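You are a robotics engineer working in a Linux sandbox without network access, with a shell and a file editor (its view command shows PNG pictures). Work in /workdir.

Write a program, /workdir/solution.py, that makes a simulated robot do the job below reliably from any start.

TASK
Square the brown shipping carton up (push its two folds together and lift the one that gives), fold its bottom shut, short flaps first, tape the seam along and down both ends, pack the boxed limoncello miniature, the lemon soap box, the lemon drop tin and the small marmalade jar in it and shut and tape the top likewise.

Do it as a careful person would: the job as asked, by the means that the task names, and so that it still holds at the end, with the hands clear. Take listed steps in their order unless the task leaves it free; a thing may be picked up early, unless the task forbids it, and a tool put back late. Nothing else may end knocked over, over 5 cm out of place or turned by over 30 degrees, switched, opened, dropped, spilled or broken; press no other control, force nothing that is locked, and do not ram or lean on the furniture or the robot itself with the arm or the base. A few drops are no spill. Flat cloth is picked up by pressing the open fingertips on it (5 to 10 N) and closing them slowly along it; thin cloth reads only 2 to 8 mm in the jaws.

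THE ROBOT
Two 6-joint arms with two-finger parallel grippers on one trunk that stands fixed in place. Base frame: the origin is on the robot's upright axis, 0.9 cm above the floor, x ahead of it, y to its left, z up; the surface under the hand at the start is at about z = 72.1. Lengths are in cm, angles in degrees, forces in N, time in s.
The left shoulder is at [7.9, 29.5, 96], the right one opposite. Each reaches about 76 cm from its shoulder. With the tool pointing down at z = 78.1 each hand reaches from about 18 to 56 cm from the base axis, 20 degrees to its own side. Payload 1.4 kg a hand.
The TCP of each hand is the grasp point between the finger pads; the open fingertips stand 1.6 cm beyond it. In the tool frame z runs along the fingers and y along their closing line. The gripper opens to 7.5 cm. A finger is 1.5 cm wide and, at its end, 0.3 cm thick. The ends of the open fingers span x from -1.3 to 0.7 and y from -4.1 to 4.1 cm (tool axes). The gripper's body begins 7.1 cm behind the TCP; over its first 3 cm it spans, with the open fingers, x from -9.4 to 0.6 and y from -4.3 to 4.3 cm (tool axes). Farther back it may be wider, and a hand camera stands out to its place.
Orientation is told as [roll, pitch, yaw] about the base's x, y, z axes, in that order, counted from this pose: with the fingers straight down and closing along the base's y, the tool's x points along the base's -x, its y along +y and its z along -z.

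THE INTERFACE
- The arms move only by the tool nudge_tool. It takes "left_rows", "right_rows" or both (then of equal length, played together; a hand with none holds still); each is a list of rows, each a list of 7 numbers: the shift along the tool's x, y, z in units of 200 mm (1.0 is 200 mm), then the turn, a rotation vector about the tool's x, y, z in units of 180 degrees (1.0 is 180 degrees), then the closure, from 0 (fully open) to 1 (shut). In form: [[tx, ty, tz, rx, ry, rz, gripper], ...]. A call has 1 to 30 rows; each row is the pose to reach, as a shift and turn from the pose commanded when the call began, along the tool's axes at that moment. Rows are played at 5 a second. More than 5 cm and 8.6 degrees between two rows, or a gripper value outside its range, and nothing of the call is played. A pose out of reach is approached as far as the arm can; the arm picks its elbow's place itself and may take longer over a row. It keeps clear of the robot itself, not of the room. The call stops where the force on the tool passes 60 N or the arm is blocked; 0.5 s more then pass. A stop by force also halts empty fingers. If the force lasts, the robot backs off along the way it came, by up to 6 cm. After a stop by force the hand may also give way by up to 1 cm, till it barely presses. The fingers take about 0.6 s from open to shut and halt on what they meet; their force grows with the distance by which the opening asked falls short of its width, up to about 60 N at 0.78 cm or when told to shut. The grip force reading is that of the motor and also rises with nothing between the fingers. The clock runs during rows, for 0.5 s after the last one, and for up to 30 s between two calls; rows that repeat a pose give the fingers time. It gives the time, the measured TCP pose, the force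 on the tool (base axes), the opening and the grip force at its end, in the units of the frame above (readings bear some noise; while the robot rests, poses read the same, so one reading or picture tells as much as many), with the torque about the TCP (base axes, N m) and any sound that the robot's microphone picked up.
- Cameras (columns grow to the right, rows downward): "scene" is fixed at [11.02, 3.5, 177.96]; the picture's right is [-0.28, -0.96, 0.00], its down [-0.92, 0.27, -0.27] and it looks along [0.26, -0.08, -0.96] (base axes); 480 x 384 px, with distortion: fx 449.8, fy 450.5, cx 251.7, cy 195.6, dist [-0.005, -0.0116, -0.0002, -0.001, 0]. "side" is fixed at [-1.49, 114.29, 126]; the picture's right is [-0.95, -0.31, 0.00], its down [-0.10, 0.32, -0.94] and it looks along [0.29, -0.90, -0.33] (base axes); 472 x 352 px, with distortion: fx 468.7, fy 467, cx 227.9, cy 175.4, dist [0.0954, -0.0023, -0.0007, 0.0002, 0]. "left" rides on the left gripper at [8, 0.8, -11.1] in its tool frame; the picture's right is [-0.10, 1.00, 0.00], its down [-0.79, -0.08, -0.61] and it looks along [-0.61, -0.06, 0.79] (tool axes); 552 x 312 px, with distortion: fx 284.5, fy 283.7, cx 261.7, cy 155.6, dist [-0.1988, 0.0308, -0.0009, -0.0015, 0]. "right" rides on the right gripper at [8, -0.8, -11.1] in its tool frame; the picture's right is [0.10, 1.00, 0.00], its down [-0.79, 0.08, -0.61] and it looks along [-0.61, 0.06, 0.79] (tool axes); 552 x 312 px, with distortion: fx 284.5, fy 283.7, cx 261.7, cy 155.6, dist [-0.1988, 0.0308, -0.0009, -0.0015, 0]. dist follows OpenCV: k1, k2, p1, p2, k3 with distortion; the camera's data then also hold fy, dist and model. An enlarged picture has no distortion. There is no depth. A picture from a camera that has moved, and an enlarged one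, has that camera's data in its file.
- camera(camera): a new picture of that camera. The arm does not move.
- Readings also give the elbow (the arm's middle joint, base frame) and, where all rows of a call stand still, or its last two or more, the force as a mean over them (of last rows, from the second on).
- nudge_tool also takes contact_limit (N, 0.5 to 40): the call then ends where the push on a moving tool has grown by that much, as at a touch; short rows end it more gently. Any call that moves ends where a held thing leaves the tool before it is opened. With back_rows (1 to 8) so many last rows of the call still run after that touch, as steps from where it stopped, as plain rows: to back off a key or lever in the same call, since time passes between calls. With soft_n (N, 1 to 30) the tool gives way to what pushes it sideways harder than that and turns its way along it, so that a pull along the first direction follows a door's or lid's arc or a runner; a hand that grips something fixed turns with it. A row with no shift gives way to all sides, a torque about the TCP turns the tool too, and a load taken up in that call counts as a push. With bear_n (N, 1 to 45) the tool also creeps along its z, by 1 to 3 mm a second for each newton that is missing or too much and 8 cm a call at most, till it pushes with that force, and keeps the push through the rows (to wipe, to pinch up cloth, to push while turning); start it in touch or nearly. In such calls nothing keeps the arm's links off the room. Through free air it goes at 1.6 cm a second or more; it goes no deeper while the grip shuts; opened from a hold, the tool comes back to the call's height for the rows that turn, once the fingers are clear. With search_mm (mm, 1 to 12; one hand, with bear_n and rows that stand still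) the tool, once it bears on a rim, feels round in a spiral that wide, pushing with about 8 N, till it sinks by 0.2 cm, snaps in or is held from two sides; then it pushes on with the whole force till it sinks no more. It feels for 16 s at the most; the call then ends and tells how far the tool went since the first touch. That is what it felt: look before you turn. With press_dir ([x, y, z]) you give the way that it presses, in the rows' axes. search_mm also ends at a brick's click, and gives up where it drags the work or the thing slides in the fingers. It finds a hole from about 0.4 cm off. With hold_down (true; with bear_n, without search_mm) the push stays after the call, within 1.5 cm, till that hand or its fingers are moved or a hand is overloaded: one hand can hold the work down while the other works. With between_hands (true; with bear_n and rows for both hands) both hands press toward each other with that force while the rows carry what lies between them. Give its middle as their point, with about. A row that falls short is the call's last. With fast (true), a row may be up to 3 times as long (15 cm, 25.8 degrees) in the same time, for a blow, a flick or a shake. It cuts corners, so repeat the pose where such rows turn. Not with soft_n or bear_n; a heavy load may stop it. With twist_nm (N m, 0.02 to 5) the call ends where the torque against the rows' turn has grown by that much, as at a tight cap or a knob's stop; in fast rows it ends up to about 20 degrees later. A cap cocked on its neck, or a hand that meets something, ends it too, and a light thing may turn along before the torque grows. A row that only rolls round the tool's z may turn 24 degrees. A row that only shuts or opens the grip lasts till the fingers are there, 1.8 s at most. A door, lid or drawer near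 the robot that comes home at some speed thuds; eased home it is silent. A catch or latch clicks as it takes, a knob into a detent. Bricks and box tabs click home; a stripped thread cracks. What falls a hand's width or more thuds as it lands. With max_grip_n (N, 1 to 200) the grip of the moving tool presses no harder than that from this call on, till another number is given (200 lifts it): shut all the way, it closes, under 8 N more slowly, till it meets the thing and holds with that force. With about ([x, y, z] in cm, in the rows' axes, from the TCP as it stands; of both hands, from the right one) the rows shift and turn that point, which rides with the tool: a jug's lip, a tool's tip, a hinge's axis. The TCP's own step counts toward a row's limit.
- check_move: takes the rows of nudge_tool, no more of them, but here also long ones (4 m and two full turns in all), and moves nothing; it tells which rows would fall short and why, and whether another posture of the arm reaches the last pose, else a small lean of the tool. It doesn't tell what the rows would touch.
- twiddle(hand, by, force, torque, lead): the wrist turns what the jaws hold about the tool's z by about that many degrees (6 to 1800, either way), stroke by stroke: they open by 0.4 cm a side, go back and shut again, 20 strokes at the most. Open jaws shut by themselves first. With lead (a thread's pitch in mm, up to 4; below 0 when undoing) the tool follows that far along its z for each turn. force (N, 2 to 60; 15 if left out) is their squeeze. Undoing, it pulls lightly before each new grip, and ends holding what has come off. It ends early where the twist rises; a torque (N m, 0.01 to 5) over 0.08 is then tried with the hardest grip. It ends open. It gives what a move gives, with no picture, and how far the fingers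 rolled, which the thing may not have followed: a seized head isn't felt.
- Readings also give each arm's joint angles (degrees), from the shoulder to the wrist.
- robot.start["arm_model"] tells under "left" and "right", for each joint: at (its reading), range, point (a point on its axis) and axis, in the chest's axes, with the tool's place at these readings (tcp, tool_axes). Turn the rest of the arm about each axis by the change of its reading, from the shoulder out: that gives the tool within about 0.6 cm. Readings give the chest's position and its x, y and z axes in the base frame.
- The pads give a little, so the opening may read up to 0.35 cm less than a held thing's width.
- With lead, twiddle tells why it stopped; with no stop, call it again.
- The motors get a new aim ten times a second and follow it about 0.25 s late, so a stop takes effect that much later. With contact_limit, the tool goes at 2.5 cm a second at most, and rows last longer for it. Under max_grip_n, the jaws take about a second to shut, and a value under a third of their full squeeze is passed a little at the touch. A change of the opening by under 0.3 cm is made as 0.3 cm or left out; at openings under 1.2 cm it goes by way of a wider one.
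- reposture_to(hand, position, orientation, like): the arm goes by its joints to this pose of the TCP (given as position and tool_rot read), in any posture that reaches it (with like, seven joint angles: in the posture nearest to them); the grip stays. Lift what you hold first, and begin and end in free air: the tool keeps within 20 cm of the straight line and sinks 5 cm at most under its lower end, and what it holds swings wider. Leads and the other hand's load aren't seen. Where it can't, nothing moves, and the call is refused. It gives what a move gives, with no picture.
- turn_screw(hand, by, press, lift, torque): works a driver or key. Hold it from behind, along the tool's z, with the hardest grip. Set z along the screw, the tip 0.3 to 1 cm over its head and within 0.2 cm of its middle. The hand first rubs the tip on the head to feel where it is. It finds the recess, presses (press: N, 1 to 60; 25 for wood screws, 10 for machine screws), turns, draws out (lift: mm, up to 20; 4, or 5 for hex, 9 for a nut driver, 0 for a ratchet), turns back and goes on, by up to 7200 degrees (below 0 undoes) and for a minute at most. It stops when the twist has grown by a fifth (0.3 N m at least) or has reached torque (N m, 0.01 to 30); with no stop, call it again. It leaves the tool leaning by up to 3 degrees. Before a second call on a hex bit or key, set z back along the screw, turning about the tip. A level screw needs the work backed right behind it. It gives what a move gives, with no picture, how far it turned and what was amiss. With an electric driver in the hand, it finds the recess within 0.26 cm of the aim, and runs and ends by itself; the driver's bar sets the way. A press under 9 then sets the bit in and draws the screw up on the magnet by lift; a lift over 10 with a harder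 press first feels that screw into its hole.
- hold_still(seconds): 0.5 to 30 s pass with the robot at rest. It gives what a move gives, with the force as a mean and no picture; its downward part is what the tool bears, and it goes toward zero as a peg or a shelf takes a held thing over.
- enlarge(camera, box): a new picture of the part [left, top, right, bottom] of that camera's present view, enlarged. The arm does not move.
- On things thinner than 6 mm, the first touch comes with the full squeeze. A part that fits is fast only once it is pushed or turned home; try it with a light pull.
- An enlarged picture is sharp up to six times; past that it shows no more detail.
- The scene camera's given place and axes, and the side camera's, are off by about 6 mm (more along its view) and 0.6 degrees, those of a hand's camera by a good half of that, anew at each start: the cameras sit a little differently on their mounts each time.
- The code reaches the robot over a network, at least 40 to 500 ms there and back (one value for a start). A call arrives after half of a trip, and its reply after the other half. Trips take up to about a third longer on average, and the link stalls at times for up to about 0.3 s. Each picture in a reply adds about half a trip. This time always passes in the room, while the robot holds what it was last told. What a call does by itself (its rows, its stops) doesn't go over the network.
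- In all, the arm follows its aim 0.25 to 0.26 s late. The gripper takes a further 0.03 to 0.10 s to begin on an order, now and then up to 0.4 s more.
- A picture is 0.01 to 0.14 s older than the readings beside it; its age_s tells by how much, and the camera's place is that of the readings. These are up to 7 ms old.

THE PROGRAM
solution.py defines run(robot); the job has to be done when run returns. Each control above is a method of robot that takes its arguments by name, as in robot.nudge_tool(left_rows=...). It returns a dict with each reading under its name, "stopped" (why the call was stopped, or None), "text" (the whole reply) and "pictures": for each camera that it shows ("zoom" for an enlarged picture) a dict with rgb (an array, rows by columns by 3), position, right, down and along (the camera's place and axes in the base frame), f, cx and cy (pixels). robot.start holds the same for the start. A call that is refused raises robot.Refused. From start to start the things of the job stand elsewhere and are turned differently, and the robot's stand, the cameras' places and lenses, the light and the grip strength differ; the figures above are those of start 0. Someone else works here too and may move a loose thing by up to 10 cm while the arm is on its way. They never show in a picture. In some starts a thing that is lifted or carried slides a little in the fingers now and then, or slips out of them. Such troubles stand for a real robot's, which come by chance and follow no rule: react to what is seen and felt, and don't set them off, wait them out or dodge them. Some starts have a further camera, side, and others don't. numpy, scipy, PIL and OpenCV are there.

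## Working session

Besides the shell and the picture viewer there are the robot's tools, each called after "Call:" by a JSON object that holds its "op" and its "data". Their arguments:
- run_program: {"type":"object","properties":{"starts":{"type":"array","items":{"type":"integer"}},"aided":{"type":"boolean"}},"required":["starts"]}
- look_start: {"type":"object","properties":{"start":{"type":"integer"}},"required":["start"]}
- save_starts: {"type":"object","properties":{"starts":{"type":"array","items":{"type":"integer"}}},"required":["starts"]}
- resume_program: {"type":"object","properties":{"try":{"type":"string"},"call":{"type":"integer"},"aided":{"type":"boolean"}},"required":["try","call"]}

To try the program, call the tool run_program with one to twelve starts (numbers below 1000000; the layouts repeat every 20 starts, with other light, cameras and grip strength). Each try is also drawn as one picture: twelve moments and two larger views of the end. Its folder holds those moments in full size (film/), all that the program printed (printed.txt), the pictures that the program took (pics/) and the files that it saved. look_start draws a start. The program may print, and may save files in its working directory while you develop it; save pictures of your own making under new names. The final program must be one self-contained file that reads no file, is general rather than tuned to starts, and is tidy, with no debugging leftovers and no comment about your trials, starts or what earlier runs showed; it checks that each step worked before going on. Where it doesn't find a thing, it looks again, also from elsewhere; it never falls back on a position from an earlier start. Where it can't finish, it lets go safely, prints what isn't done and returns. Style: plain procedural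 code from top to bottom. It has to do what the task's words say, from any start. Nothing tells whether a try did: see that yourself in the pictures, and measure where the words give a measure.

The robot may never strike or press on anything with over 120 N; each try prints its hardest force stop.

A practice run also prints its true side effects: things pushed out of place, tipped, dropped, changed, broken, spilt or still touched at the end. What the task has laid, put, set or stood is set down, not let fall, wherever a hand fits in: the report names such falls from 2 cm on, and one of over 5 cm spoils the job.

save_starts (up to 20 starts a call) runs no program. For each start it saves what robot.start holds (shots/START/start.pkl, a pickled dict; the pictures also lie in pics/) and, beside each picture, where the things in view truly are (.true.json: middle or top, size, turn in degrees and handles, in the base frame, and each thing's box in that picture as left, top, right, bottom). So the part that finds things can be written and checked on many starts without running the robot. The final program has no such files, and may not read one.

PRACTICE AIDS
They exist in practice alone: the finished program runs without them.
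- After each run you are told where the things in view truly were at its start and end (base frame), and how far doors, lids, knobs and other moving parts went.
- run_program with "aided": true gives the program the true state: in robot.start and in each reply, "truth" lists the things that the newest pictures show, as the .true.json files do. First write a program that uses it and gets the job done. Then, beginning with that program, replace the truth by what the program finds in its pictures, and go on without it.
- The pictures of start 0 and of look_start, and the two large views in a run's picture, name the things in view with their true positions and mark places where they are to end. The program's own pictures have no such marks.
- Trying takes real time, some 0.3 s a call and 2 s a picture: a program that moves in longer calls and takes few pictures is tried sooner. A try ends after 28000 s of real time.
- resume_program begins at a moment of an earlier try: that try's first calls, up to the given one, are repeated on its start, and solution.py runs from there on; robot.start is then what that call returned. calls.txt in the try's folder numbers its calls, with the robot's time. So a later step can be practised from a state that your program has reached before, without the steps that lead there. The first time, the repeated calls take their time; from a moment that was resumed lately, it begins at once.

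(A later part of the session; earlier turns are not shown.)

```bash
cd /workdir && cat src/handle.py
```

```text
# ---------------------------------------------------------------- turning the carton and folding its flaps

SHORT, LONG = ('left', 'right'), ('front', 'back')
FLAP_GAP, DROOP = 3.5, 7
STANDING_OUTLINE = outline((-LENGTH / 2, -WIDTH / 2), (LENGTH / 2, WIDTH / 2))


def resting(K, angle=90.0, folds=None):
    """The pose, raised or lowered till the carton stands on the bench."""
    lowest = min(at(T, CUBE * half)[:, 2].min() for T, half in panels(K, angle, S['folds'] if folds is None else folds).values())
    return shifted(K, (S['table'] - lowest) * UP)


def standing(end, place):
    """The carton's pose with this end up at a place on the bench, or a stack of them."""
    return bench_pose(place) @ shifted(resting(pose(R=rot((1, 0, 0), 90 * ENDS[end]))), -S['table'] * UP)


def carton_place():
    return vec(*S['carton'][:2, 3], wrap(heading(S['carton'][:3, 0]) + 90) - 90)


def roominess(places, points=STANDING_OUTLINE, overhang=0):
    """A merit for how free the carton would stand at each of these places."""
    room = room_for(bench_pose(places), points, overhang, 'carton')
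    return np.minimum(room, 3) + 3 * np.minimum(room - 1.2, 0)


def fit_carton(view, guess, spread, angle_spread, flaps):
    """How well the carton fits a view when it is about in this state (pose, angle, folds), and its state then."""
    K, angle, folds = guess

    def state(v):
        bent = {**folds, **dict(zip(flaps, v[4:]))}
        return resting(shifted(turned(K, K[:3, 3], UP, v[2]), (*v[:2], 0)), v[3], bent), v[3], bent

    found, share, _ = fit_edges(lambda v: (list(panels(*state(v)).values()), [view['pose']]), [0, 0, 0, angle] + [folds.get(flap, 0) for flap in flaps],
                                [spread, spread, 4 * spread, angle_spread] + [15] * len(flaps), [view], (45, 20, 8, 3, 2))
    return share, state(found)


def agreement(view, state):
    """By how much the carton's edges that show in a view outweigh those that don't."""
    boxes = list(panels(*state).values())
    which, local, normal, cues = edge_marks(view, view['pose'], boxes)
    return (edge_scores(view, project(view, mark_places(boxes, which, local))[0], normal, cues, 1.5).max(1) - 0.42).sum()


def brownest_place(view, near):
    """The middle of the largest patch of card round a point."""
    hidden = view['hidden'].copy()
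    for T, half in boxes_but('carton'):
        paint(hidden, view, at(T, CUBE * (half + 1.5)))
    away = np.linalg.norm((MAP - near)[..., :2], axis=-1)
    seen = (from_above(view, hidden, near[2], 1) == 0) & (MAP @ S['edge'][0] > S['edge'][1]) & (away < 40)
    warmth = from_above(view, view['warmth'], near[2])
    card = np.where(seen, warmth > np.percentile(warmth[seen], 30) + 0.12, 0.1)
    amount = ndimage.gaussian_filter(card, 9 / MAP_CELL) - (away / 100) ** 2
    return MAP.reshape(-1, 3)[amount.argmax()] + near[2] * UP


def see_carton(spread=1.5, angle_spread=2.0, flaps=()):
    """Finds the carton again, first where it should be and then anywhere near, with its squareness and these flaps' angles."""
    park(*HANDS)
    poses, dice = S.pop('tipping', [S['carton']]), np.random.default_rng(0)
    view = look('scene', poses[0][:3, 3], 26)
    keep_sight([view], poses, spread, angle_spread, flaps); tries = 0  #dev
    fits = [fit_carton(view, (K, S['angle'], S['folds']), spread, angle_spread, flaps) for K in poses]
    if max(share for share, _ in fits) < 0.55:
        middle = brownest_place(look(), poses[0][:3, 3])
        view = look('scene', middle, 26)
        axis = poses[0][:3, 0] * np.sign(np.cross(UP, middle - poses[0][:3, 3]) @ poses[0][:3, 0])
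        for wide in np.linspace(0, 1, 50) ** 0.5:
            for K in poses + [turned(poses[0], middle, axis, 90)] * int(wide > 0.6):
                K = pose(middle + 2.5 * wide * dice.normal(size=3), rot(UP, 35 * wide * dice.normal()) @ K[:3, :3])
                fits.append(fit_carton(view, (K, S['angle'] + 15 * wide * dice.normal(), S['folds']), 3, angle_spread + 8, flaps))
                tries += 1  #dev
            if max(share for share, _ in fits) > max(0.42, 0.7 - 0.5 * wide):
                break
    share, (K, angle, folds) = max(fits, key=lambda fit: fit[0])
    if share < 0.32:
        raise Failed('the carton is not to be seen')
    for flap in flaps:
        folds[flap] = max((folds[flap], *np.linspace(0, folds[flap] - 12 * np.sign(folds[flap]), 20)),
                          key=lambda a: agreement(view, (K, angle, {**folds, flap: a})) + 3 * (a == folds[flap]))
    note_carton(K, angle, folds)
    dbg_sight(flaps, share, tries)  #dev


def surroundings(states, handled=()):
    """Settings for the clearance of a path along which the carton goes through these states (pose, angle, folds)."""
    shapes = [panels(*state) for state in states]
    moving = {name: (np.array([shape[name][0] for shape in shapes]), half) for name, (_, half) in shapes[0].items()}
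    still = [box for name, thing in S['things'].items() if name != 'carton' for box in thing]
    return {'boxes': still + [box for name, box in moving.items() if name not in handled], 'handled': [moving[name] for name in handled]}


def flap_grips(flap, bent=0.0):
    """Tool poses, in the carton's frame, that hold a flap by its faces, the way out from it and how they are liked."""
    F, half = panels(np.eye(4), S['angle'], {flap: S['folds'].get(flap, 0) + bent})[flap]
    out = vec(0, ENDS[flap[1]], 0)
    return [(F @ placed(out * (FLAP / 2 - 2.8) + (along * (half[0] - 2.5), 0, 0), rot(UP, slant) @ axes(-out, (side, 0, 0))), F[:3, :3] @ out,
             -abs(along) - abs(slant) / 60) for along in np.linspace(-1, 1, 7) for slant in range(-80, 81, 10) for side in (1, -1)]


def carton_way(K, goal, lift):
    """Ten poses from one to the other. To be stood up, the carton is tipped about its far edge, carried as it hangs, and tipped on."""
    if K[2, :3] @ goal[2, :3] > 0.9:
        return [K] + [shifted(between(K, goal, t), lift * UP) for t in np.linspace(0, 1, 8)] + [goal]
    edge = -np.round(goal[2, :3]) * (HEIGHT / 2 + FLAP * (goal[2, 1] < 0)) - np.round(K[2, :3]) * WIDTH / 2
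    swung = pose(R=rot(UP, heading(goal[:3, 0]) - heading(K[:3, 0]))) @ K
    way = []
    for k, (slide, rise) in enumerate(zip((0, 0, 0, 0, 0.15, 0.5, 0.85, 1, 1, 1), (0, 0, 0, 0, 2.5, 3, 2.5, 1.5, 0.3, 0))):
        R = between(K, swung, slide)[:3, :3] @ swung[:3, :3].T @ between(swung, goal, k / 9)[:3, :3]
        way.append(shifted(resting(placed((1 - slide) * at(K, edge) + slide * at(goal, edge), R, edge), S['angle']), rise * UP))
    return way


def plan_carry(K, goal, flaps, opening):
    """The best way to take the carton from one pose to another: merit, hand, its path, and the first and last step with shut jaws."""
    tipping, empty = K[2, :3] @ goal[2, :3] < 0.9, all(name in S['poses'] for name in GOODS)
    way = carton_way(K, goal, 3.5 if empty else 1.6)
    scene = surroundings([(T, S['angle'], S['folds']) for T in [K] + way + [goal]])
    G, out, liking = (np.array(part) for part in zip(*(hold for flap in flaps for hold in flap_grips(flap))))
    liking -= np.repeat([1.5 * empty * (wall in SHORT) for wall, _ in flaps], len(G) // len(flaps))
    hanging = np.array([hold[0] for flap in flaps for hold in flap_grips(flap, -DROOP * (empty and not tipping))])
    exact = np.array(way) @ np.stack([G] + [hanging] * 8 + [G], 1)
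    loose = [(a, b) for a in range(4 if abs(K[2, 1]) < 0.5 else 1) for b in (8, 9)] if tipping else [(0, 9)]
    paths = []
    for first, last in loose:
        R = exact[:, np.clip(np.arange(10), first, last), :3, :3]
        held = pose(exact[..., :3, 3] - exact[..., :3, 2] + R[..., 2], R)[:, [0, *range(10), 9]]
        held[:, 0, :3, 3] += 5 * out @ K[:3, :3].T
        held[:, -1, :3, 3] += 4.5 * out @ goal[:3, :3].T
        paths.append(held)
    paths, bonus = np.concatenate(paths), np.concatenate([liking - 0.2 * first - 0.4 * (9 - last) for first, last in loose])
    picks = {hand: choose(hand, paths, bonus, 2, opening=opening, partner=False, **scene) for hand in HANDS}
    hand = max(HANDS, key=lambda h: picks[h][1])
    k, merit = picks[hand]
    return merit, hand, list(paths[k]), *loose[k // len(G)]


def carry_carton(goals, flaps):
    """A hand takes the carton by one of these flaps and sets it down in one of these poses."""
    K, opening = S['carton'], 6.5
    plans = [(*plan_carry(K, resting(goal, S['angle']), flaps, opening), resting(goal, S['angle'])) for goal in goals]
    merit, hand, path, first, last, goal = max(plans, key=lambda plan: plan[0])
    S['did'] = 'carry %s %.1f %d-%d to %s' % (hand[0], merit, first, last, fm([*goal[:2, 3], heading(goal[:3, 0])], 0))  #dev
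    park(other(hand))
    travel(hand, path[0], opening)
    if K[2, :3] @ goal[2, :3] < 0.9:
        S['tipping'] = [goal, K]
    move(speed=6, **{hand: path[1:first + 2]})
    grip(wait=5, **{hand: 0})
    if gap(hand) > 0.1:
        follow(8, **{hand: path[first + 2:10] + path[9:last + 2]})
        release(hand, opening, path[-2:])
        note_carton(goal, S['angle'])
    else:
        S['did'] += ' MISSED'  #dev
        release(hand, opening, [eased(hand, shifted(path[first + 1], 5 * UP))])
    see_carton(angle_spread=4)


def slide_carton(goal):
    """Fingertips clasp the end walls of the standing carton and slide it."""
    K, steps = S['carton'], (0, 0, 0.25, 0.5, 0.75, 1, 1)
    way = [between(K, goal, t) for t in steps]
    turns = slanted(range(0, 360, 15), range(20, 69, 8), range(0, 360, 15))
    paths = {hand: placed([at(T, (-SIDE[hand] * (LENGTH / 2 + 3 * (k in (0, 6))), 0, 0)) + 1.5 * UP for k, T in enumerate(way)],
                          gripping(turns, SIDE[hand] * way[3][:3, 0])) for hand in HANDS}
    paths = choose_pair(paths, dict.fromkeys(HANDS, 0), opening=0.1, touching=True, **surroundings([(T, S['angle'], S['folds']) for T in way]))
    for hand in HANDS:
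        travel(hand, paths[hand][0], 0.1)
    clasp = {hand: [pressing(hand, T, (7 * SIDE[hand] * C[:3, 0], TIP)) for T, C in zip(paths[hand], way)] for hand in HANDS}
    move(speed=4, **{hand: [paths[hand][1], *clasp[hand][1:-1], *paths[hand][-2:]] for hand in HANDS})
    note_carton(goal, S['angle'])
    see_carton()


def shift_carton(end, place, leeway=1.0):
    """Takes the standing carton to a place, by an upright flap if there is one."""
    flaps = [(wall, end) for wall in WALLS if S['folds'].get((wall, end), 0) < 38]
    for attempt in range(3):
        if np.linalg.norm((carton_place() - place) / (2, 2, 5)) < leeway + attempt:
            return
        if flaps:
            carry_carton([standing(end, place)], flaps)
        else:
            slide_carton(standing(end, place))


def gripping(turns, push):
    """Those of the hand rotations in which the pads, and not the smooth edge of the fingers, meet what is pushed this way."""
    return turns[np.abs(turns[:, :, 0] @ push + 0.17) < 0.25]


def lay_carton():
    """Fingertips clasp the end walls off their middle and lift; the carton swings with the left hand and is lowered on to its side."""
    K = S['carton']
    goal = resting(K @ pose(R=rot((1, 0, 0), -90)) @ pose((0, -2, 0)))
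    upper, axis = np.sign(goal[2, 2]), K[:3, 0]
    edge, grasp = vec(0, HEIGHT / 2 + FLAP, -upper * WIDTH / 2), vec(0, -1, upper * 4.8)
    stages = np.array([(0, 0, 0, 3), (0, 0, 0, 0), (0.2, 0.2, 0.8, 0), (0.5, 0.8, 1.5, 0), (0.7, 1, 2, 0), (0.85, 1, 1, 0), (1, 1, -0.3, 0), (1, 1, 0, 3)])
    way = [placed((1 - slide) * at(K, edge) + slide * at(goal, edge) + rise * UP, between(K, goal, turn)[:3, :3], edge) for turn, slide, rise, _ in stages]
    turns = slanted(range(0, 360, 10), range(20, 90, 7), range(0, 360, 12))
    rolls = np.array([rot(UP, np.sign(rotvec(goal[:3, :3] @ K[:3, :3].T) @ axis) * 110 * turn) for turn in stages[:, 0]])
    turns = {'left': turns[turns[:, :, 2] @ axis > 0.91][:, None] @ rolls, 'right': gripping(turns, -axis)[:, None]}
    points = {hand: np.array([at(T, grasp - (SIDE[hand] * (LENGTH / 2 + off), 0, 0)) for T, off in zip(way, stages[:, 3])]) for hand in HANDS}
    paths = choose_pair({hand: pose(points[hand] - turns[hand] @ TIP, turns[hand]) for hand in HANDS},
                        {hand: 4 * SIDE[hand] * turns[hand][:, 0, :, 2] @ axis for hand in HANDS},
                        opening=0.1, touching=True, **surroundings([(T, S['angle'], S['folds']) for T in way]))
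    for hand in HANDS:
        travel(hand, paths[hand][0], 0.1)
    S['tipping'] = [goal, K]
    clasp = {hand: [pressing(hand, T, (7 * SIDE[hand] * axis, TIP)) for T in paths[hand]] for hand in HANDS}
    move(speed=4, wait=2, **{hand: [paths[hand][1], clasp[hand][1]] for hand in HANDS})
    miss = dict.fromkeys(HANDS, np.zeros(3))
    for k in (2, 2, 3, 3, 4, 5, 6):
        move(speed=5, turn_speed=20, **{hand: shifted(clasp[hand][k], miss[hand] * (k < 6)) for hand in HANDS})
        for hand in HANDS:
            short = points[hand][k] - at(measured(hand), TIP)
            miss[hand] = np.clip(miss[hand] + 0.7 * (short - axis * (short @ axis)), -2, 2)
    move(speed=5, **{hand: list(paths[hand][-2:]) for hand in HANDS})
    note_carton(goal, S['angle'])
    see_carton()


def stand_carton(end):
    """Turns the carton till it stands with this end up."""
    for _ in range(6):
        K = S['carton']
        if ENDS[end] * K[2, 1] > 0.9:
            return
        if ENDS[end] * K[2, 1] < -0.9:
            lay_carton()
            continue
        goals = []
        for turn in (-15, 0, 15):
            shifts = grid_of(range(-8, 9, 2), range(-8, 9, 2), turn)
            merit = roominess(carton_place() + shifts) - np.linalg.norm(shifts[:, :2], axis=1) / 4
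            goals.append(standing(end, carton_place() + shifts[merit.argmax()]))
        carry_carton(goals, [('back' if K[2, 2] > 0 else 'front', end)])
    raise Failed('the carton does not stand with its %s up' % end)


def flap_point(flap, angle, along, radius, side=1.0):
    """A point just off the outer face (with side -1, the inner one) of a flap that stands at this angle."""
    return at(panels(S['carton'], S['angle'], {flap: angle})[flap][0], (along, ENDS[flap[1]] * (radius - FLAP / 2), -0.48 * side))


def best_hand(paths, bonus=0.0, enough=2.0, hands=HANDS, **settings):
    """The hand that can best follow one of these paths, and that path's number; the other hand is parked."""
    picks = {hand: choose(hand, np.array(paths), bonus, enough, partner=False, **settings) for hand in hands}
    hand = max(hands, key=lambda h: picks[h][1])
    park(other(hand))
    return hand, picks[hand][0]


def with_flap(flap, angle):
    return S['carton'], S['angle'], {**S['folds'], flap: angle}


def bend_paths(flap, angle):
    """The ways for a hand to take a flap and bend it, how they are liked, and the carton's states along them."""
    now, rest = S['folds'].get(flap, 0.0), resting_angle(angle)
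    states = [with_flap(flap, a) for a in (now, *np.linspace(now, angle, 5), rest, rest)]
    turns = [panels(*state)[flap][0] @ inv(panels(*states[0])[flap][0]) @ S['carton'] for state in states]
    grips = flap_grips(flap)
    paths = [[T @ shifted(G, 4.5 * out * (k in (0, 7))) for k, T in enumerate(turns)] for G, out, _ in grips]
    return np.array(paths), np.array([liking / 3 for _, _, liking in grips]), states


def bend_along(hand, path):
    travel(hand, path[0], FLAP_GAP)
    move(speed=6, **{hand: path[1]})
    grip(wait=5, **{hand: 0})
    move(speed=6, turn_speed=25, wait=2, **{hand: list(path[2:6])})
    shot(None, 16); S['did'] = 'bend'  #dev
    move(speed=6, turn_speed=25, **{hand: path[6]})
    grip(**{hand: FLAP_GAP})
    move(speed=8, **{hand: path[7]})


def bend(flap, angle):
    """A hand takes a flap by its faces and turns it about its crease."""
    paths, bonus, states = bend_paths(flap, angle)
    hand, k = best_hand(paths, bonus, opening=FLAP_GAP, **surroundings(states))
    bend_along(hand, paths[k])
    note_carton(*states[-1])
    park(hand)


def bend_over(flap, angle, short):
    """The left hand pushes a short flap level and holds it there, while the right hand bends a long flap over it."""
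    now, places = S['folds'][short], (-2, 0, 2)
    note_carton(*with_flap(short, 95))
    paths, bonus, states = bend_paths(flap, angle)
    turns = slanted(range(0, 360, 15), (16, 24, 32, 40, 48), range(0, 360, 20))
    pins = np.concatenate([placed([flap_point(short, 95, along, 4.8)] * len(states), turns) for along in places])
    pair = choose_pair({'left': pins, 'right': paths}, {'left': -2 * pins[:, 0, 2, 2], 'right': bonus}, opening=FLAP_GAP, touching=True,
                       **surroundings(states, [short]))
    along = at(inv(panels(S['carton'], S['angle'])[short][0]) @ pair['left'][0], TIP)[0]
    way = placed([flap_point(short, a, along, 4.8) for a in np.linspace(now - 20, 100, 8)], pair['left'][0, :3, :3])
    note_carton(*with_flap(short, now))
    travel('left', way[0], 0.1)
    follow(left=way[1:])
    note_carton(*states[0])
    bend_along('right', pair['right'])
    note_carton(*states[-1])
    park('right')
    move(speed=5, left=[way[-3], way[-3] @ pose((0, 0, -8))])
    note_carton(*with_flap(short, 84))
    park('left')


def resting_angle(angle):
    """How far a flap stays bent after it has been bent so far."""
    return 0.6 * angle - 5 * np.sign(angle)


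def push_flaps(walls, end, angle, propped=None):
    """The closed fingers push two opposite flaps in or out, or one while the other's wall is propped; tells whether they gave.

    A short flap and its prop are pushed near the carton's two sharp corners, which squares it and lets the flap pass the long walls."""
    squaring, sense, most = propped in SHORT, np.sign(angle), 14 if propped else 9
    walls = sorted(walls, key=lambda wall: -panels(S['carton'])[wall][0][1, 3])
    flaps = {hand: (wall, end) for hand, wall in zip(HANDS, walls) if wall != propped}
    now = {hand: S['folds'].get(flaps.get(hand), 0.0) for hand in HANDS}

    def points(hand, first, last, count, side=sense):
        if hand not in flaps:
            return [flap_point((propped, end), 0, 5.5 * squaring, -2, side * (1 if count > 1 else 5))] * count
        return [flap_point(flaps[hand], a, 2.5 * squaring, np.interp(a, (-10, 10, 60, 95), (4.8, 5.8, 5.8, 4.8)), side)
                for a in np.linspace(first, last, count)]

    states = [(S['carton'], S['angle'], {**S['folds'], **{flap: now[hand] + t * (angle - now[hand]) for hand, flap in flaps.items()}})
              for t in (0, *np.linspace(0, 1, 6))]
    turns = slanted(range(0, 360, 15), (8, 16, 24, 32, 40, 48, 56, 64), range(0, 360, 20))
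    paths = {hand: placed(points(hand, now[hand] - 22 * sense, 0, 1) + points(hand, now[hand], angle, 6), turns) for hand in HANDS}
    paths = choose_pair(paths, dict.fromkeys(HANDS, -2 * turns[:, 2, 2]), opening=0.1, touching=True, **surroundings(states, flaps.values()))
    for hand in HANDS:
        travel(hand, paths[hand][0], 0.1)
    count, push, k = 5 + int(max(abs(angle - now[hand]) for hand in flaps) / 9), dict.fromkeys(flaps, 0.0), 0
    ways, behind = ({hand: points(hand, now[hand] - 10 * sense, angle, count, side) for hand in HANDS} for side in (sense, 0))
    peak = 0  #dev
    while k < count + 2:
        i = min(k, count - 1)
        ahead = {hand: unit(behind[hand][i] - ways[hand][i]) for hand in HANDS}
        forces = {hand: push[hand] if hand in flaps else push[other(hand)] * max(-ahead['left'] @ ahead['right'], squaring) for hand in HANDS}
        move(speed=6, **{hand: pressing(hand, placed(ways[hand][i], paths[hand][0, :3, :3]), (forces[hand] * ahead[hand], TIP)) for hand in HANDS})
        short = {hand: (ways[hand][i] - at(measured(hand), TIP)) @ ahead[hand] for hand in flaps}
        peak = max(peak, *push.values())  #dev
        if any(short[hand] > 0.7 and push[hand] == most for hand in flaps):
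            break
        k += all(short[hand] <= 0.7 for hand in flaps)
        push = {hand: np.clip(push[hand] + 2.5 * short[hand], 0, most) for hand in flaps}
    shot(seam_point(end, 0, 3), 16); S['did'] = '%s %s %d/%d' % (propped or 'pair', fm([*push.values(), peak], 0), k, count + 2)  #dev
    reached = {hand: np.interp(k, (1, count), (now[hand] - 10 * sense, angle)) for hand in flaps}
    rest = {hand: sense * max(sense * now[hand], sense * resting_angle(reached[hand])) for hand in flaps}
    move(speed=8, **{hand: list(placed(points(hand, reached[hand], rest[hand] - 20 * sense, 8), paths[hand][0, :3, :3]))
                     if hand in flaps else paths[hand][0] for hand in HANDS})
    note_carton(S['carton'], S['angle'], {**S['folds'], **{flap: rest[hand] for hand, flap in flaps.items()}})
    park(*HANDS)
    return k >= count


def crease(flap, angle):
    """The open jaws go down over a bent flap and its wall and press the two together."""
    now, radius = S['folds'][flap], 4.6
    angles = [now - 25, now, 100, 125]
    inward = panels(S['carton'], S['angle'])[flap[0]][0][:3, 2]
    paths, spots, bonus = [], [], []
    for side in (1, -1):
        for along in (-4.5, -3, -1.5, 0, 1.5, 3, 4.5):
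            for tilt in range(-30, 31, 5):
                for lean in (-8, 0, 8):
                    R = axes(-UP, np.cross(UP, side * inward)) @ rot((1, 0, 0), lean) @ rot((0, 1, 0), tilt)
                    spots.append((side, along))
                    paths.append(placed([flap_point(flap, a, along, radius) for a in angles], R, TIP + (0, side * 3.9, 0)))
                    bonus.append(-abs(tilt) / 30 - abs(lean) / 10)
    hand, k = best_hand(paths, np.array(bonus), opening=FULL_GAP, touching=True, **surroundings([with_flap(flap, max(a, now)) for a in angles], [flap]))
    path, (side, along) = list(paths[k]), spots[k]
    travel(hand, path[0], FULL_GAP)
    move(speed=4, **{hand: [pressing(hand, T, (-5 * (a > now) * UP, TIP)) for T, a in zip(path[1:], angles[1:])]})
    opening = radius * math.sin(math.radians(angle)) + BOARD
    T = placed(flap_point(flap, angle, along, radius, 0.4), path[0][:3, :3], TIP + (0, side * opening / 2, 0))
    move(speed=3, gaps={hand: opening}, wait=4, **{hand: pressing(hand, T, (-4 * UP, TIP))})
    shot(None, 16); S['did'] = 'crease %s %.1f/%.1f' % (hand[0], gap(hand), opening)  #dev
    move(speed=3, gaps={hand: FULL_GAP}, **{hand: path[-1]})
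    move(speed=8, **{hand: shifted(path[-1], 10 * UP)})
    note_carton(*with_flap(flap, resting_angle(angle)))


def seam_point(end, along, rise=0.0):
    return at(S['carton'], (along, ENDS[end] * (HEIGHT / 2 + BOARD / 2 + rise), 0))
```

```bash
cd /workdir && cat src/pack.py && cat src/plan.py
```

```text
# ---------------------------------------------------------------- packing

BERTHS = {'limoncello': (-2.6, -4.0), 'soap box': (-5.5, 1.3), 'jar': (1.9, 1.3), 'tin': (-5.0, 1.0)}
STURDY = ('jar', 'tin')
PITCHES, TILTS = np.arange(-54, 37, 6), np.arange(-20, 21, 5)


def berth(name):
    """Where in the carton a thing is to lie; the end under the right flap stays free, so that this flap can be creased."""
    K, (along, across) = S['carton'], BERTHS[name]
    level = S['sizes']['soap box'][2] if name == 'tin' else 0
    return pose(at(K, (along, BOARD + level - HEIGHT / 2, across)), rot(UP, heading(K[:3, 0])))


def over_carton(point, margin):
    return (np.abs(at(inv(S['carton']), point)[::2]) < vec(LENGTH, WIDTH) / 2 + margin).all()


def raised(hand, T, rises):
    """Tool poses so far straight above each of these."""
    above = pose(T[..., None, :3, 3] + np.outer(rises, UP), T[..., None, :3, :3])
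    return np.where((np.array(rises) > 1)[:, None, None], eased(hand, above), above)


def holds(hand, name, places, pitches, tilts, rises, opening):
    """For each of these poses of a thing and each pitch of the fingers: the merit of the best hold on it, and its tool pose."""
    length, width, height = S['sizes'][name]
    grid = np.stack(np.meshgrid(pitches, tilts, range(0, 360, 15 if length == width else 180), indexing='ij'), -1).reshape(-1, 3)
    R = FINGERS_DOWN @ Rotation.from_euler('yxz', grid, degrees=True).as_matrix()
    tip = np.maximum(min(height - 2.8, 1.3), 0.6 + np.abs(R[:, 2, 1]) * opening / 2)
    overlap = height - tip - np.abs(R[:, 2, 1]) * width / 2
    liking = 3 * np.minimum(overlap - 1.8, 0) - np.abs(grid[:, 1]) / 20 - np.abs(grid[:, 0] - 15) / 200 + np.minimum(grid[:, 0] + 20, 0) / 12
    T = np.array(places)[:, None] @ pose(np.outer(tip, UP) - R @ TIP + (R @ vec(0.5, 0, 1.1)) * vec(1, 1, 0), R)
    merit = merits(hand, raised(hand, T.reshape(-1, 4, 4), rises), enough=1.5, opening=opening, boxes=boxes_but(name), touching=True, partner=False)
    merit = (merit.reshape(T.shape[:2]) + liking).reshape(len(places), len(pitches), -1)
    return merit.max(2), np.take_along_axis(T.reshape(*merit.shape, 4, 4), merit.argmax(2)[..., None, None, None], 2)[:, :, 0]


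def best_transfer(hand, name, places, bonus=0.0):
    """The best way for a hand to take a thing to one of these places: merit, the place, and the tool poses at both ends."""
    takes, starts = holds(hand, name, [S['poses'][name]], PITCHES, TILTS, (0, 3, 7), FULL_GAP)
    many = len(places) > 1
    able = np.argsort(-takes[0])[:4 if many else None]
    puts, ends = holds(hand, name, places, PITCHES[able], (-10, 0, 10) if many else TILTS, (0, 5, 10), S['sizes'][name][1] + 1)
    merit = np.minimum(takes[:, able], puts) + 0.2 * (takes[:, able] + puts) + np.reshape(bonus, (-1, 1))
    i, k = np.unravel_index(merit.argmax(), merit.shape)
    if S.get('verbose'): print('  ', name, hand, 'take %.1f put %.1f pitch %d' % (takes[0, able[k]], puts[i, k], PITCHES[able[k]]))  #dev
    return merit[i, k], places[i], starts[0, able[k]], ends[i, k]


def staging_places(name):
    """Free places for a thing, and how well the right hand could pack it from each."""
    length, width, _ = S['sizes'][name]
    spots = grid_of(range(24, 60, 3), range(-24, 12, 3), range(0, 1 if length == width else 180, 20))
    spots = spots[(np.linalg.norm(spots[:, :2] - FEET['right'][:2], axis=1) < 53) & (np.linalg.norm(spots[:, :2] - FEET['left'][:2], axis=1) < 64)]
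    places, rim = bench_pose(spots), outline(-S['sizes'][name] / 2, S['sizes'][name] / 2)
    room = room_for(places, rim, -1, name, 'board')
    board, half = S['things']['board'][0]
    off_board = box_distance(np.array([at(G, rim) for G in places]), (board, half + 9 * UP))
    places[:, :3, 3] = [underlay(G[:3, 3]) for G in places]
    free = (room > 1.5) & ((off_board.min(1) > 1.5) | (off_board.max(1) < -0.5))
    pitches = PITCHES[np.argsort(-holds('right', name, [berth(name)], PITCHES, TILTS, (0, 5, 10), width + 1)[0][0])[:3]]
    ease = holds('right', name, places[free], pitches, [0], (0, 7), FULL_GAP)[0].max(1) + 0.1 * np.minimum(room[free], 4)
    best = np.argsort(-ease)[:150]
    return places[free][best], 2 * np.minimum(ease[best] - 1.6, 0)


def set_down(hand, name, place, T):
    way = raised(hand, T, (19, 14, 10, 7, 4.5, 2, 0.6, -0.1) if over_carton(place[:3, 3], 0) else (6, 2, 0.6, -0.1))
    if name == 'jar' and over_carton(place[:3, 3], 0):
        way[:-2, :3, 3] += S['carton'][:3, 0]
    travel(hand, way[0])
    follow(**{hand: way})
    print('gap %.2f' % gap(hand), end=' '); dbg('at', hand, TIP, place)  #dev
    note_thing(name, place)
    release(hand, gap(hand) + 1.2, way[-3::-1])


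def squeeze(hand, width):
    """Closes on a light box again and again, each time a hair further, since the force limit alone is passed at the touch."""
    touched = False
    for opening in np.arange(1.11 * width, 0.9 * width, -0.055):
        grip(1, **{hand: opening + 0.55})
        grip(1, **{hand: opening})
        if touched and grip_force(hand) > 2.5:
            break
        touched = grip_force(hand) > 1.5
    grip(options={'max_grip_n': float(np.clip(grip_force(hand) + 1, 4, 7.5))}, **{hand: 0})


def transfer(hand, name, place, start, end, wary):
    """Takes a thing up and sets it down elsewhere; tells whether it did."""
    (length, width, height), G = S['sizes'][name], S['poses'][name]
    travel(hand, eased(hand, shifted(start, 4 * UP) @ pose((0, 0, -4))), FULL_GAP)
    if not see_close(hand, name) and wary:
        return False
    start, G = S['poses'][name] @ inv(G) @ start, S['poses'][name]
    follow(**{hand: raised(hand, start, (6, 3.5, 0, 0))})
    if name in STURDY:
        grip(wait=7, options={'max_grip_n': 12}, **{hand: 0})
    else:
        squeeze(hand, width)
    print('   grip %.2f/%.0f' % (gap(hand), grip_force(hand)), end=' '); dbg('at', hand, TIP, S['poses'][name], ' ')  #dev
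    if not 0.75 < gap(hand) / width < 1.2 + 0.3 * (name in STURDY):
        release(hand, FULL_GAP, raised(hand, start, (3, 7)))
        return False
    del S['things'][name]
    S['taken'] = hand, name, G, start
    S['held'][hand] = np.array([(*at(inv(start) @ G, (x * (length - width) / 2, 0, height / 2)), 0.6 * width) for x in (-1, 0, 1)])
    move(speed=8, **{hand: list(raised(hand, start, (3, 7)))})
    set_down(hand, name, place, end)
    return True


def shoves(name):
    """For each way to push a thing low on its side: the thing's poses, and the places of the fingertip."""
    G, size = S['poses'][name], S['sizes'][name]
    for turn in range(0, 360, 30 if size[0] == size[1] else 90):
        F, (depth, span) = G @ pose(R=rot(UP, turn)), size[:2] if turn % 180 == 0 else size[1::-1]
        for offset, distance in itertools.product([0.01] + [span / 2 - 1.4, 1.4 - span / 2] * int(span > 7), (2.5, 4, 6)):
            pivot = -size[:2] @ size[:2] / 14.5 / offset
            way = [turned(F, at(F, (0, pivot, 0)), UP, math.degrees(t * distance / (pivot - offset))) for t in (0, 0, 0, 0.5, 1, 1)]
            yield np.array(way) @ inv(F) @ G, [at(T, (-depth / 2 - off, offset, z)) for T, off, z in zip(way, (1.4, 1.4, 0.3, 0.3, 0.3, 1), (6, 1, 1, 1, 1, 6))]


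def shove(name):
    """A fingertip pushes or turns a thing that can't be taken as it lies."""
    size, (ways, points) = S['sizes'][name], map(np.array, zip(*shoves(name)))
    ease = np.max([holds(hand, name, ways[:, -1], PITCHES[::2], TILTS, (0, 7), FULL_GAP)[0].max(1) for hand in HANDS], 0)
    ease += np.minimum(room_for(ways[:, -1], outline(-size / 2, size / 2), -1, name, 'board') - 0.5, 0)
    turns, plans = slanted(range(0, 360, 15), range(8, 66, 8), range(0, 360, 30)), []
    for i, hand in itertools.product(np.argsort(-ease)[:8], HANDS):
        paths = placed(points[i], turns)
        k, merit = choose(hand, paths, ease[i], 1, opening=0.1, touching=True, partner=False, boxes=boxes_but(name) + [(ways[i] @ pose(size * UP / 2), size / 2)])
        plans.append((merit, hand, paths[k], ways[i, -1]))
    _, hand, path, goal = max(plans, key=lambda plan: plan[0])
    print('   shove', name, hand, '%.1f' % _, fm(goal[:2, 3] - ways[0, 0, :2, 3]), '%.0f' % apart(goal, ways[0, 0])[1])  #dev
    travel(hand, path[0], 0.1)
    follow(4, **{hand: path[1:]})
    note_thing(name, goal)


def find_fallen(name):
    """Finds a thing that has slipped out of a hand; tells whether it lies in the carton."""
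    hand = S['taken'][0]
    below = at(measured(hand), TIP)
    release(hand, S['sizes'][name][1] + 1.2, raised(hand, measured(hand), (3, 6)))
    if over_carton(below, -2):
        return True
    note_thing(name, pose(underlay(below)))
    try:
        see_thing(name, 28)
    except Failed:
        if not over_carton(below, 5):
            raise
        return True
    return False


def pack_thing(name):
    """The right hand packs a thing; if it can't take it well where it lies, the thing is first laid elsewhere."""
    for attempt in range(8):
        see_carton()
        for neighbour in (good for good in GOODS if good in S['poses'] and good != name):
            glance_at(neighbour)
        see_thing(name)
        hand, (merit, *plan) = 'right', best_transfer('right', name, [berth(name)])
        direct = merit > -0.1 - 0.3 * attempt
        if not direct:
            places, ease = staging_places(name)
            hand, (merit, *plan) = max(((h, best_transfer(h, name, places, ease)) for h in HANDS), key=lambda way: way[1][0])
        try:
            if merit < -0.8 - 0.3 * attempt:
                shove(name)
            elif transfer(hand, name, *plan, attempt < 3) and direct:
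                look('right'); true_good(name, True)  #dev
                return
        except Slipped:
            if find_fallen(name):
                return
    raise Failed('the %s cannot be packed' % name)


def pack_goods():
    stand_carton('top')
    flaps = [(wall, 'top') for wall in SHORT]
    for _ in range(2):
        if max(S['folds'].get(flap, 0) for flap in flaps) > -12:
            push_flaps(SHORT, 'top', -55)
            see_carton(flaps=flaps)
    shift_carton('top', free_place(vec(43, -28, -80), (4, 4, 8)))
    for name in BERTHS:
        if name in S['poses']:
            pack_thing(name)
            S['poses'].pop(name)
            S['things'].pop(name, None)
# ---------------------------------------------------------------- the carton's shape

LENGTH, WIDTH, HEIGHT, BOARD, FLAP = 22.0, 15.0, 10.1, 0.35, 7.55
WALLS = ('front', 'right', 'back', 'left')
ENDS = {'bottom': -1, 'top': 1}


def panels(K, angle=90.0, folds=None):
    """Boxes (pose, half sizes) of walls and flaps. K is the carton's middle: x along the long walls, y to its top."""
    half = WIDTH / 2 * vec(math.cos(math.radians(angle)), 0, math.sin(math.radians(angle)))
    corners = [vec(x * LENGTH / 2, 0, 0) + s * half for x, s in ((-1, -1), (1, -1), (1, 1), (-1, 1))]
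    boxes = {}
    for i, wall in enumerate(WALLS):
        a, b = corners[i], corners[(i + 1) % 4]
        span, height = np.linalg.norm(b - a) / 2, HEIGHT / 2 - BOARD * (i % 2)
        W = K @ pose((a + b) / 2, axes(np.cross(b - a, (0, 1, 0)), b - a)) @ pose((0, 0, -BOARD / 2))
        boxes[wall] = (W, vec(span, height, BOARD / 2))
        for end, s in ENDS.items():
            hinge = W @ pose((0, s * height, 0), rot((s, 0, 0), (folds or {}).get((wall, end), 0.0)))
            boxes[wall, end] = (hinge @ pose((0, s * FLAP / 2, 0)), vec(span - BOARD, FLAP / 2, BOARD / 2))
    return boxes


# ---------------------------------------------------------------- keeping clear

def other(hand):
    return HANDS[hand == 'left']


def clearance(hand, T, opening=None, boxes=None, touching=False, partner=True, handled=()):
    """Room to the joints' ends and distance to all that is known, for a stack of tool poses; fingers may meet handled boxes."""
    room, middles, radii = arm_balls(hand, T, S['gap'][hand] if opening is None else opening, S['held'][hand])
    if boxes is None:
        boxes = [box for thing in S['things'].values() for box in thing]
    middles = np.moveaxis(np.ascontiguousarray(np.moveaxis(middles, -1, 0), np.float32), 0, -1)
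    free = middles[..., 2] - float(S['table'])
    for box in boxes:
        free = np.minimum(free, box_distance(middles, box))
    if touching:
        free[..., :PALM] = (free[..., :PALM] - radii[:PALM]) * np.repeat(8 / (1.8 - FINGER[:, 1]), 2) + radii[:PALM]
        free[..., :2] = 9
    for box in handled:
        free[..., PALM:] = np.minimum(free[..., PALM:], box_distance(middles[..., PALM:, :], box) + 1)
    free = np.minimum(free, box_distance(middles, PLATE) - 1.5)
    for place in FEET.values():
        foot = box_distance(middles[..., :-len(ARM_RADII), :], (pose(place - 4 * UP), vec(6, 6, 8)))
        free[..., :-len(ARM_RADII)] = np.minimum(free[..., :-len(ARM_RADII)], foot - 1.5)
    if partner is not False:
        mate = other(hand)
        _, theirs, sizes = arm_balls(mate, measured(mate) if partner is True else partner, S['gap'][mate], S['held'][mate])
        free = np.minimum(free, (ball_distances(middles, np.float32(theirs)) - sizes).min(-1) - 3)
    return room, (free - radii).min(-1)


def joint_line(hand, a, b, step=3.5, turn_step=8.0):
    """Tool poses along a straight line between two sets of joint angles."""
    T = tool_pose(hand, np.linspace(a, b, 13))
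    shift = np.linalg.norm(np.diff(T[:, :3, 3], axis=0), axis=1).max()
    turn = np.linalg.norm(rotvec(T[1:, :3, :3] @ np.swapaxes(T[:-1, :3, :3], 1, 2)), axis=1).max()
    return tool_pose(hand, np.linspace(a, b, 2 + int(12 * max(shift / step, turn / turn_step)))[1:])


def route(hand, start, goal, margin):
    """Tool poses of a clear way between two poses, by up to two stations."""
    ends = np.array([start, goal])
    a, b = solve_arm(hand, ends)[0]
    end_room = clearance(hand, ends)[1] - 0.3

    def clear(p, q):
        T = joint_line(hand, p, q, 2.0, 5.0)
        away = np.linalg.norm(T[:, None, :3, 3] - ends[:, :3, 3], axis=-1)
        return (clearance(hand, T)[1] >= np.minimum(margin, (end_room + 0.2 * away).min(1))).all()

    def length(*way):
        return sum(np.linalg.norm((p - q) * vec(1, 1, 0.7, 0.4, 0.4, 0.25), axis=-1) for p, q in zip(way, way[1:]))

    way = [a, b]
    if not clear(a, b):
        dice = np.random.default_rng(0)
        stations = a + (b - a) * dice.random((900, 1)) + dice.normal(size=(900, 6)) * dice.uniform(4, 35, (900, 1))
        stations = np.clip(stations, JOINT_RANGE[:, 0] + vec(5, 5, 30, 5, 8, 5), JOINT_RANGE[:, 1] - 8)
        T = tool_pose(hand, stations)
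        stations = stations[(clearance(hand, T)[1] > margin) & (np.abs(solve_arm(hand, T)[0] - stations).max(1) < 1)]
        firsts, lasts = [], []
        for q in stations[np.argsort(length(a, stations, b))]:
            first, last = clear(a, q), clear(q, b)
            ways = [[a, q, b]] if first and last else [[a, q, p, b] for p in lasts[:5] if first] + [[a, p, q, b] for p in firsts[:5] if last]
            way = next((w for w in ways if len(w) == 3 or clear(w[1], w[2])), None)
            if way:
                break
            firsts, lasts = firsts + [q] * int(first), lasts + [q] * int(last)
        else:
            if margin < 1:
                raise Failed('no clear way for the %s hand' % hand)
            return route(hand, start, goal, margin - 1.5)
    return [T for p, q in zip(way, way[1:]) for T in joint_line(hand, p, q)]


def way_out(hand, margin):
    """Tool poses that lead a hand off the nearest things by the steepest way, till it is so far from them."""
    way, dice = [S['aim'][hand]], np.random.default_rng(0)
    while (now := clearance(hand, way[-1])[1]) < margin:
        steps = dice.normal(size=(300, 6))
        T = within_range(hand, solve_arm(hand, way[-1])[0] + steps / np.linalg.norm(steps, axis=1, keepdims=True) * vec(2, 2, 2.5, 3.5, 3.5, 4))
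        room, free = clearance(hand, T)
        k = np.argmax(free * (room > 3))
        if room[k] <= 3 or free[k] < now + 0.2:
            break
        way.append(T[k])
    return way


def travel(hand, goal, opening=None, margin=3.0):
    """Takes a hand through free air to a pose."""
    room, free = clearance(hand, goal, opening)
    if room < -15 or free < -1.5:
        raise Failed('the %s hand cannot reach where it should go' % hand)
    before = S['gap'][hand]
    S['gap'][hand] = max(before, opening or 0)
    play({hand: route(hand, S['aim'][hand], goal, margin) + [goal]}, {hand: before if opening is None else opening})


def slanted(azimuths, leans, rolls):
    """All hand rotations with the fingers leaning so far from straight down toward these headings, and so rolled."""
    grid = np.stack(np.meshgrid(azimuths, -np.asarray(leans, float), rolls, indexing='ij'), -1).reshape(-1, 3)
    return Rotation.from_euler('ZYZ', grid, degrees=True).as_matrix() @ FINGERS_DOWN


def placed(points, R, spot=TIP):
    """Tool poses that put a spot of the hand at these points; for a stack of rotations, one row of poses for each."""
    R = R[:, None] if R.ndim == 3 else R
    return pose(np.asarray(points, float) - R @ np.asarray(spot, float), R)


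def merits(hand, paths, bonus=0.0, enough=2.5, **settings):
    """How well each of these paths (paths x poses x 4 x 4) keeps clear of things and of the joints' ends."""
    room = solve_arm(hand, paths)[1].min(1)
    able = room > 3
    free = np.full(len(paths), -99.0)
    if able.any():
        free[able] = clearance(hand, paths[able], **settings)[1].min(1)
    least = np.minimum(free, room / 6)
    return np.minimum(least, enough) + 3 * np.minimum(least - 0.5, 0) + 0.05 * np.minimum(free, 6) + 0.01 * np.minimum(room, 30) + bonus


def choose(hand, paths, bonus=0.0, enough=2.5, **settings):
    """Which of these paths is the best, and its merit."""
    merit = merits(hand, paths, bonus, enough, **settings)
    k = np.argmax(merit)
    dbg_choice(hand, paths[k], settings)  #dev
    return k, merit[k]


def pairs_apart(lefts, rights, opening):
    """The least distance between the two arms, for each of the left paths with each of the right; the fingers may come nearer."""
    (_, ours, radii), (_, theirs, _) = arm_balls('left', lefts, opening), arm_balls('right', rights, opening)
    radii, theirs = np.float32(radii - 0.8 * (np.arange(len(radii)) < PALM)), np.float32(theirs)
    return np.array([(ball_distances(balls, theirs) - (radii + radii[:, None])).reshape(len(rights), -1).min(1) for balls in np.float32(ours)])


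def choose_pair(paths, bonus, enough=1.5, **settings):
    """The best two paths to be played together, one of each hand's."""
    best = {}
    for hand in HANDS:
        merit = merits(hand, paths[hand], bonus[hand], enough, partner=False, **settings)
        order = np.argsort(-merit)[:max(1, np.sum(merit > merit.max() - 4))]
        order = order[np.unique(np.geomspace(1, len(order), 70).astype(int) - 1)]
        best[hand] = paths[hand][order], merit[order]
    free = pairs_apart(best['left'][0], best['right'][0], settings['opening'])
    total = best['left'][1][:, None] + best['right'][1] + np.minimum(free, 5) + 3 * np.minimum(free - 3.5, 0)
    pair = {hand: best[hand][0][k] for hand, k in zip(HANDS, np.unravel_index(total.argmax(), total.shape))}
    for h in HANDS: dbg_choice(h, pair[h], dict(settings, partner=False))  #dev
    if S.get('verbose', 0) > 1: print('   apart %.1f' % arms_apart(*pair.values()).min())  #dev
    return pair
```

```bash
cd /workdir && cat src/close.py src/main.py exp/all.py
```

```text
# ---------------------------------------------------------------- shutting an end

def taping_place(end):
    """A place for the carton where the gun has a clear run over it, passing just in front of the left arm that holds it."""
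    places = grid_of(range(32, 56), range(-36, -3), (4, 7))
    away = places[:, :2] - FEET['left'][:2]
    places[:, 2] += np.degrees(np.arctan2(away[:, 1], away[:, 0]))
    gun = [(25, 0, 17), (-34, 0, 12) if end == 'bottom' else (19, 0, 8)]
    merit = roominess(places, np.vstack([STANDING_OUTLINE, gun]), [0] * len(STANDING_OUTLINE) + [50, 50])
    merit -= np.maximum(np.linalg.norm(away, axis=1) - 60, 0) / 3 + np.linalg.norm((places - (45, -15, -46)) / (12, 12, 20), axis=1)
    stations = [gun_over(end, *place) for place in ((-3 - END_WALL, -4), (-END_WALL, 1), (END_WALL, 1), (END_WALL, -LEGS[end]))] + [cutting(end, 26)]
    paths = standing(end, places)[:, None] @ inv(S['carton']) @ stations @ GUN_GRIP
    return places[choose('right', paths, merit, 4, opening=GUN_HANDLE, boxes=boxes_but('carton', 'gun'), partner=False)[0]]


def free_place(liked, leeway):
    """The place for the carton that is nearest to the liked one and leaves it room."""
    places = liked + grid_of(range(-12, 13), range(-20, 21), range(-12, 13, 4))
    return places[np.argmax(roominess(places) - np.linalg.norm((places - liked) / leeway, axis=1))]


def least_fold(flaps):
    return min(S['folds'].get(flap, 0) for flap in flaps)


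def fold_short_flaps(end, angle):
    """Bends the two flaps a little, each by itself, and then pushes both in so far; if they jam, one after the other."""
    flaps, jammed = [(wall, end) for wall in SHORT], False
    for _ in range(8):
        flap, (propped, _) = sorted(flaps, key=lambda f: least_fold([f]))
        if least_fold([flap]) > resting_angle(angle) - 13:
            return
        if least_fold([flap]) < 13:
            bend(flap, 60)
        else:
            jammed |= not push_flaps(SHORT, end, angle, propped if jammed else None)
        see_carton(flaps=[f for f in flaps if not 35 < least_fold([f]) < 50])
    raise Failed('the short %s flaps do not stay folded' % end)


def fold_long_flaps(end):
    for _ in range(6):
        wall, propped = sorted(LONG, key=lambda w: least_fold([(w, end)]))
        if least_fold([(wall, end)]) > 38:
            return
        push_flaps(LONG, end, 88, propped)
        see_carton(flaps=[(wall, end), (propped, end)])
    raise Failed('the long %s flaps do not stay folded' % end)


def shut_bottom():
    stand_carton('bottom')
    if least_fold([(wall, 'bottom') for wall in LONG]) < 13:
        shift_carton('bottom', taping_place('bottom'))
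        fold_short_flaps('bottom', 118)
        for wall in SHORT:
            crease((wall, 'bottom'), 158)
            see_carton()
        shift_carton('bottom', taping_place('bottom'))
    fold_long_flaps('bottom')


def shut_top():
    """The goods leave room to crease only one short flap; the other is held down while the first long flap goes over it."""
    for _ in range(3):
        if least_fold([('front', 'top')]) < 13:
            shift_carton('top', free_place(vec(42, -18, -83), (4, 6, 8)))
            fold_short_flaps('top', 108)
            crease(('right', 'top'), 158)
            see_carton()
            bend_over(('front', 'top'), 52, ('left', 'top'))
            see_carton(flaps=[('front', 'top')])
    if least_fold([('back', 'top')]) < 13:
        shift_carton('top', taping_place('top'))
    fold_long_flaps('top')


def tape_end(end):
    """Tapes the seam, unless a whole run of the gun has been heard already, and looks whether the tape holds."""
    if S['taped'] != end:
        if least_fold([(wall, end) for wall in LONG]) == 90 and not tape_shows(end):
            see_carton(flaps=[(wall, end) for wall in LONG])
        shift_carton(end, taping_place(end), 2.5)
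        fold_long_flaps(end)
        take_gun()
        S['taped'] = end if tape_seam(end) else None
        park('left')
        lay_gun()
        see_carton()
    if not (S['taped'] and tape_shows(end)):
        S['taped'] = None
        raise Failed('the tape does not hold the %s shut' % end)
    look_at_legs(end)  #dev
# ---------------------------------------------------------------- the job

def get_ready():
    """Finds all things, and calibrates arms and cameras on the flat carton."""
    see_flat_carton(on_bench((40, -20)), 40, 1)
    survey()
    place_flat_carton(4)
    calibrate()
    survey()
    S['gun home'] = S['poses']['gun']


def let_go(hands=HANDS):
    """Lays back what the hands hold and takes them clear of everything."""
    for hand in hands:
        T = measured(hand)
        away = eased(hand, shifted(T, (0, SIDE[hand], 3)) @ pose((0, 0, -4))) if clearance(hand, T)[1] < 4 else T
        if S['held'][hand] is None:
            release(hand, gap(hand) + 2, [away])
        else:
            move(speed=6, **{hand: [T, away]})
    park(*(hand for hand in HANDS if S['held'][hand] is None))
    if S['held']['right'] is not None and 'gun' not in S['things']:
        lay_gun()
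    elif any(load is not None for load in S['held'].values()):
        set_down(*S['taken'])
    park(*HANDS)


def take_stock():
    """Sees how the carton stands after a step was broken off, and where the gun lies if it has slipped."""
    K = S['carton']
    flaps = [(wall, end) for wall in WALLS for end in ENDS if ENDS[end] * K[2, 1] > 0.9 and S['folds'].get((wall, end), 0) < 75]
    see_carton(spread=2.5, angle_spread=3 if S['folds'] else 30, flaps=flaps)
    if 'gun' not in S['things']:
        see_thing('gun', 30)


STEPS = (('find the things', get_ready), ('square the carton', square_up), ('fold the bottom shut', shut_bottom),
         ('tape the bottom', tape_end, 'bottom'), ('pack the goods', pack_goods), ('fold the top shut', shut_top),
         ('tape the top', tape_end, 'top'), ('put the tape gun back', put_gun_back))


def managed(step, *details):
    """Does a step and tells whether it worked."""
    try:
        step(*details)
    except (Failed, S['robot'].Refused) as trouble:
        print('Trouble:', trouble)
        print(whence(trouble)); look()  #dev
        return False
    return True


def accomplished(step, *details):
    """Tries a step up to five times, letting go and looking at the carton after each failure."""
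    for _ in range(5):
        if managed(step, *details):
            return True
        free = any(managed(let_go, hands) for hands in (HANDS, HANDS[::-1], HANDS))
        if not (free and (step is get_ready or managed(take_stock))):
            break
    return False


def run(robot):
    begin(robot)
    dev_begin(robot, STATE)  #dev
    for k, (_, *step) in enumerate(STEPS):
        if k < S.get('step', 0): continue  #dev
        if not accomplished(*step):
            print('Not done:', ', '.join(name for name, *_ in STEPS[k:]))
            return
        S['step'] = k + 1; checkpoint(str(k + 1))  #dev
    managed(let_go)
    print('The carton is packed, and taped at both ends.')
#use base plan see spot find survey square handle tape close pack main dev
whole_job = run
SEE_LEGS = True
def run(robot):
    import sys, contextlib
    with open('log.txt', 'w', buffering=1) as f, contextlib.redirect_stdout(f):
        try: whole_job(robot)
        except Exception as e: print('CRASH', repr(e), whence(e))
    lines = open('log.txt').read().split('\n')
    print('\n'.join(l[:150] for l in lines if l.startswith(('Trouble', 'CRASH', 'Not done', 'The carton'))))
```

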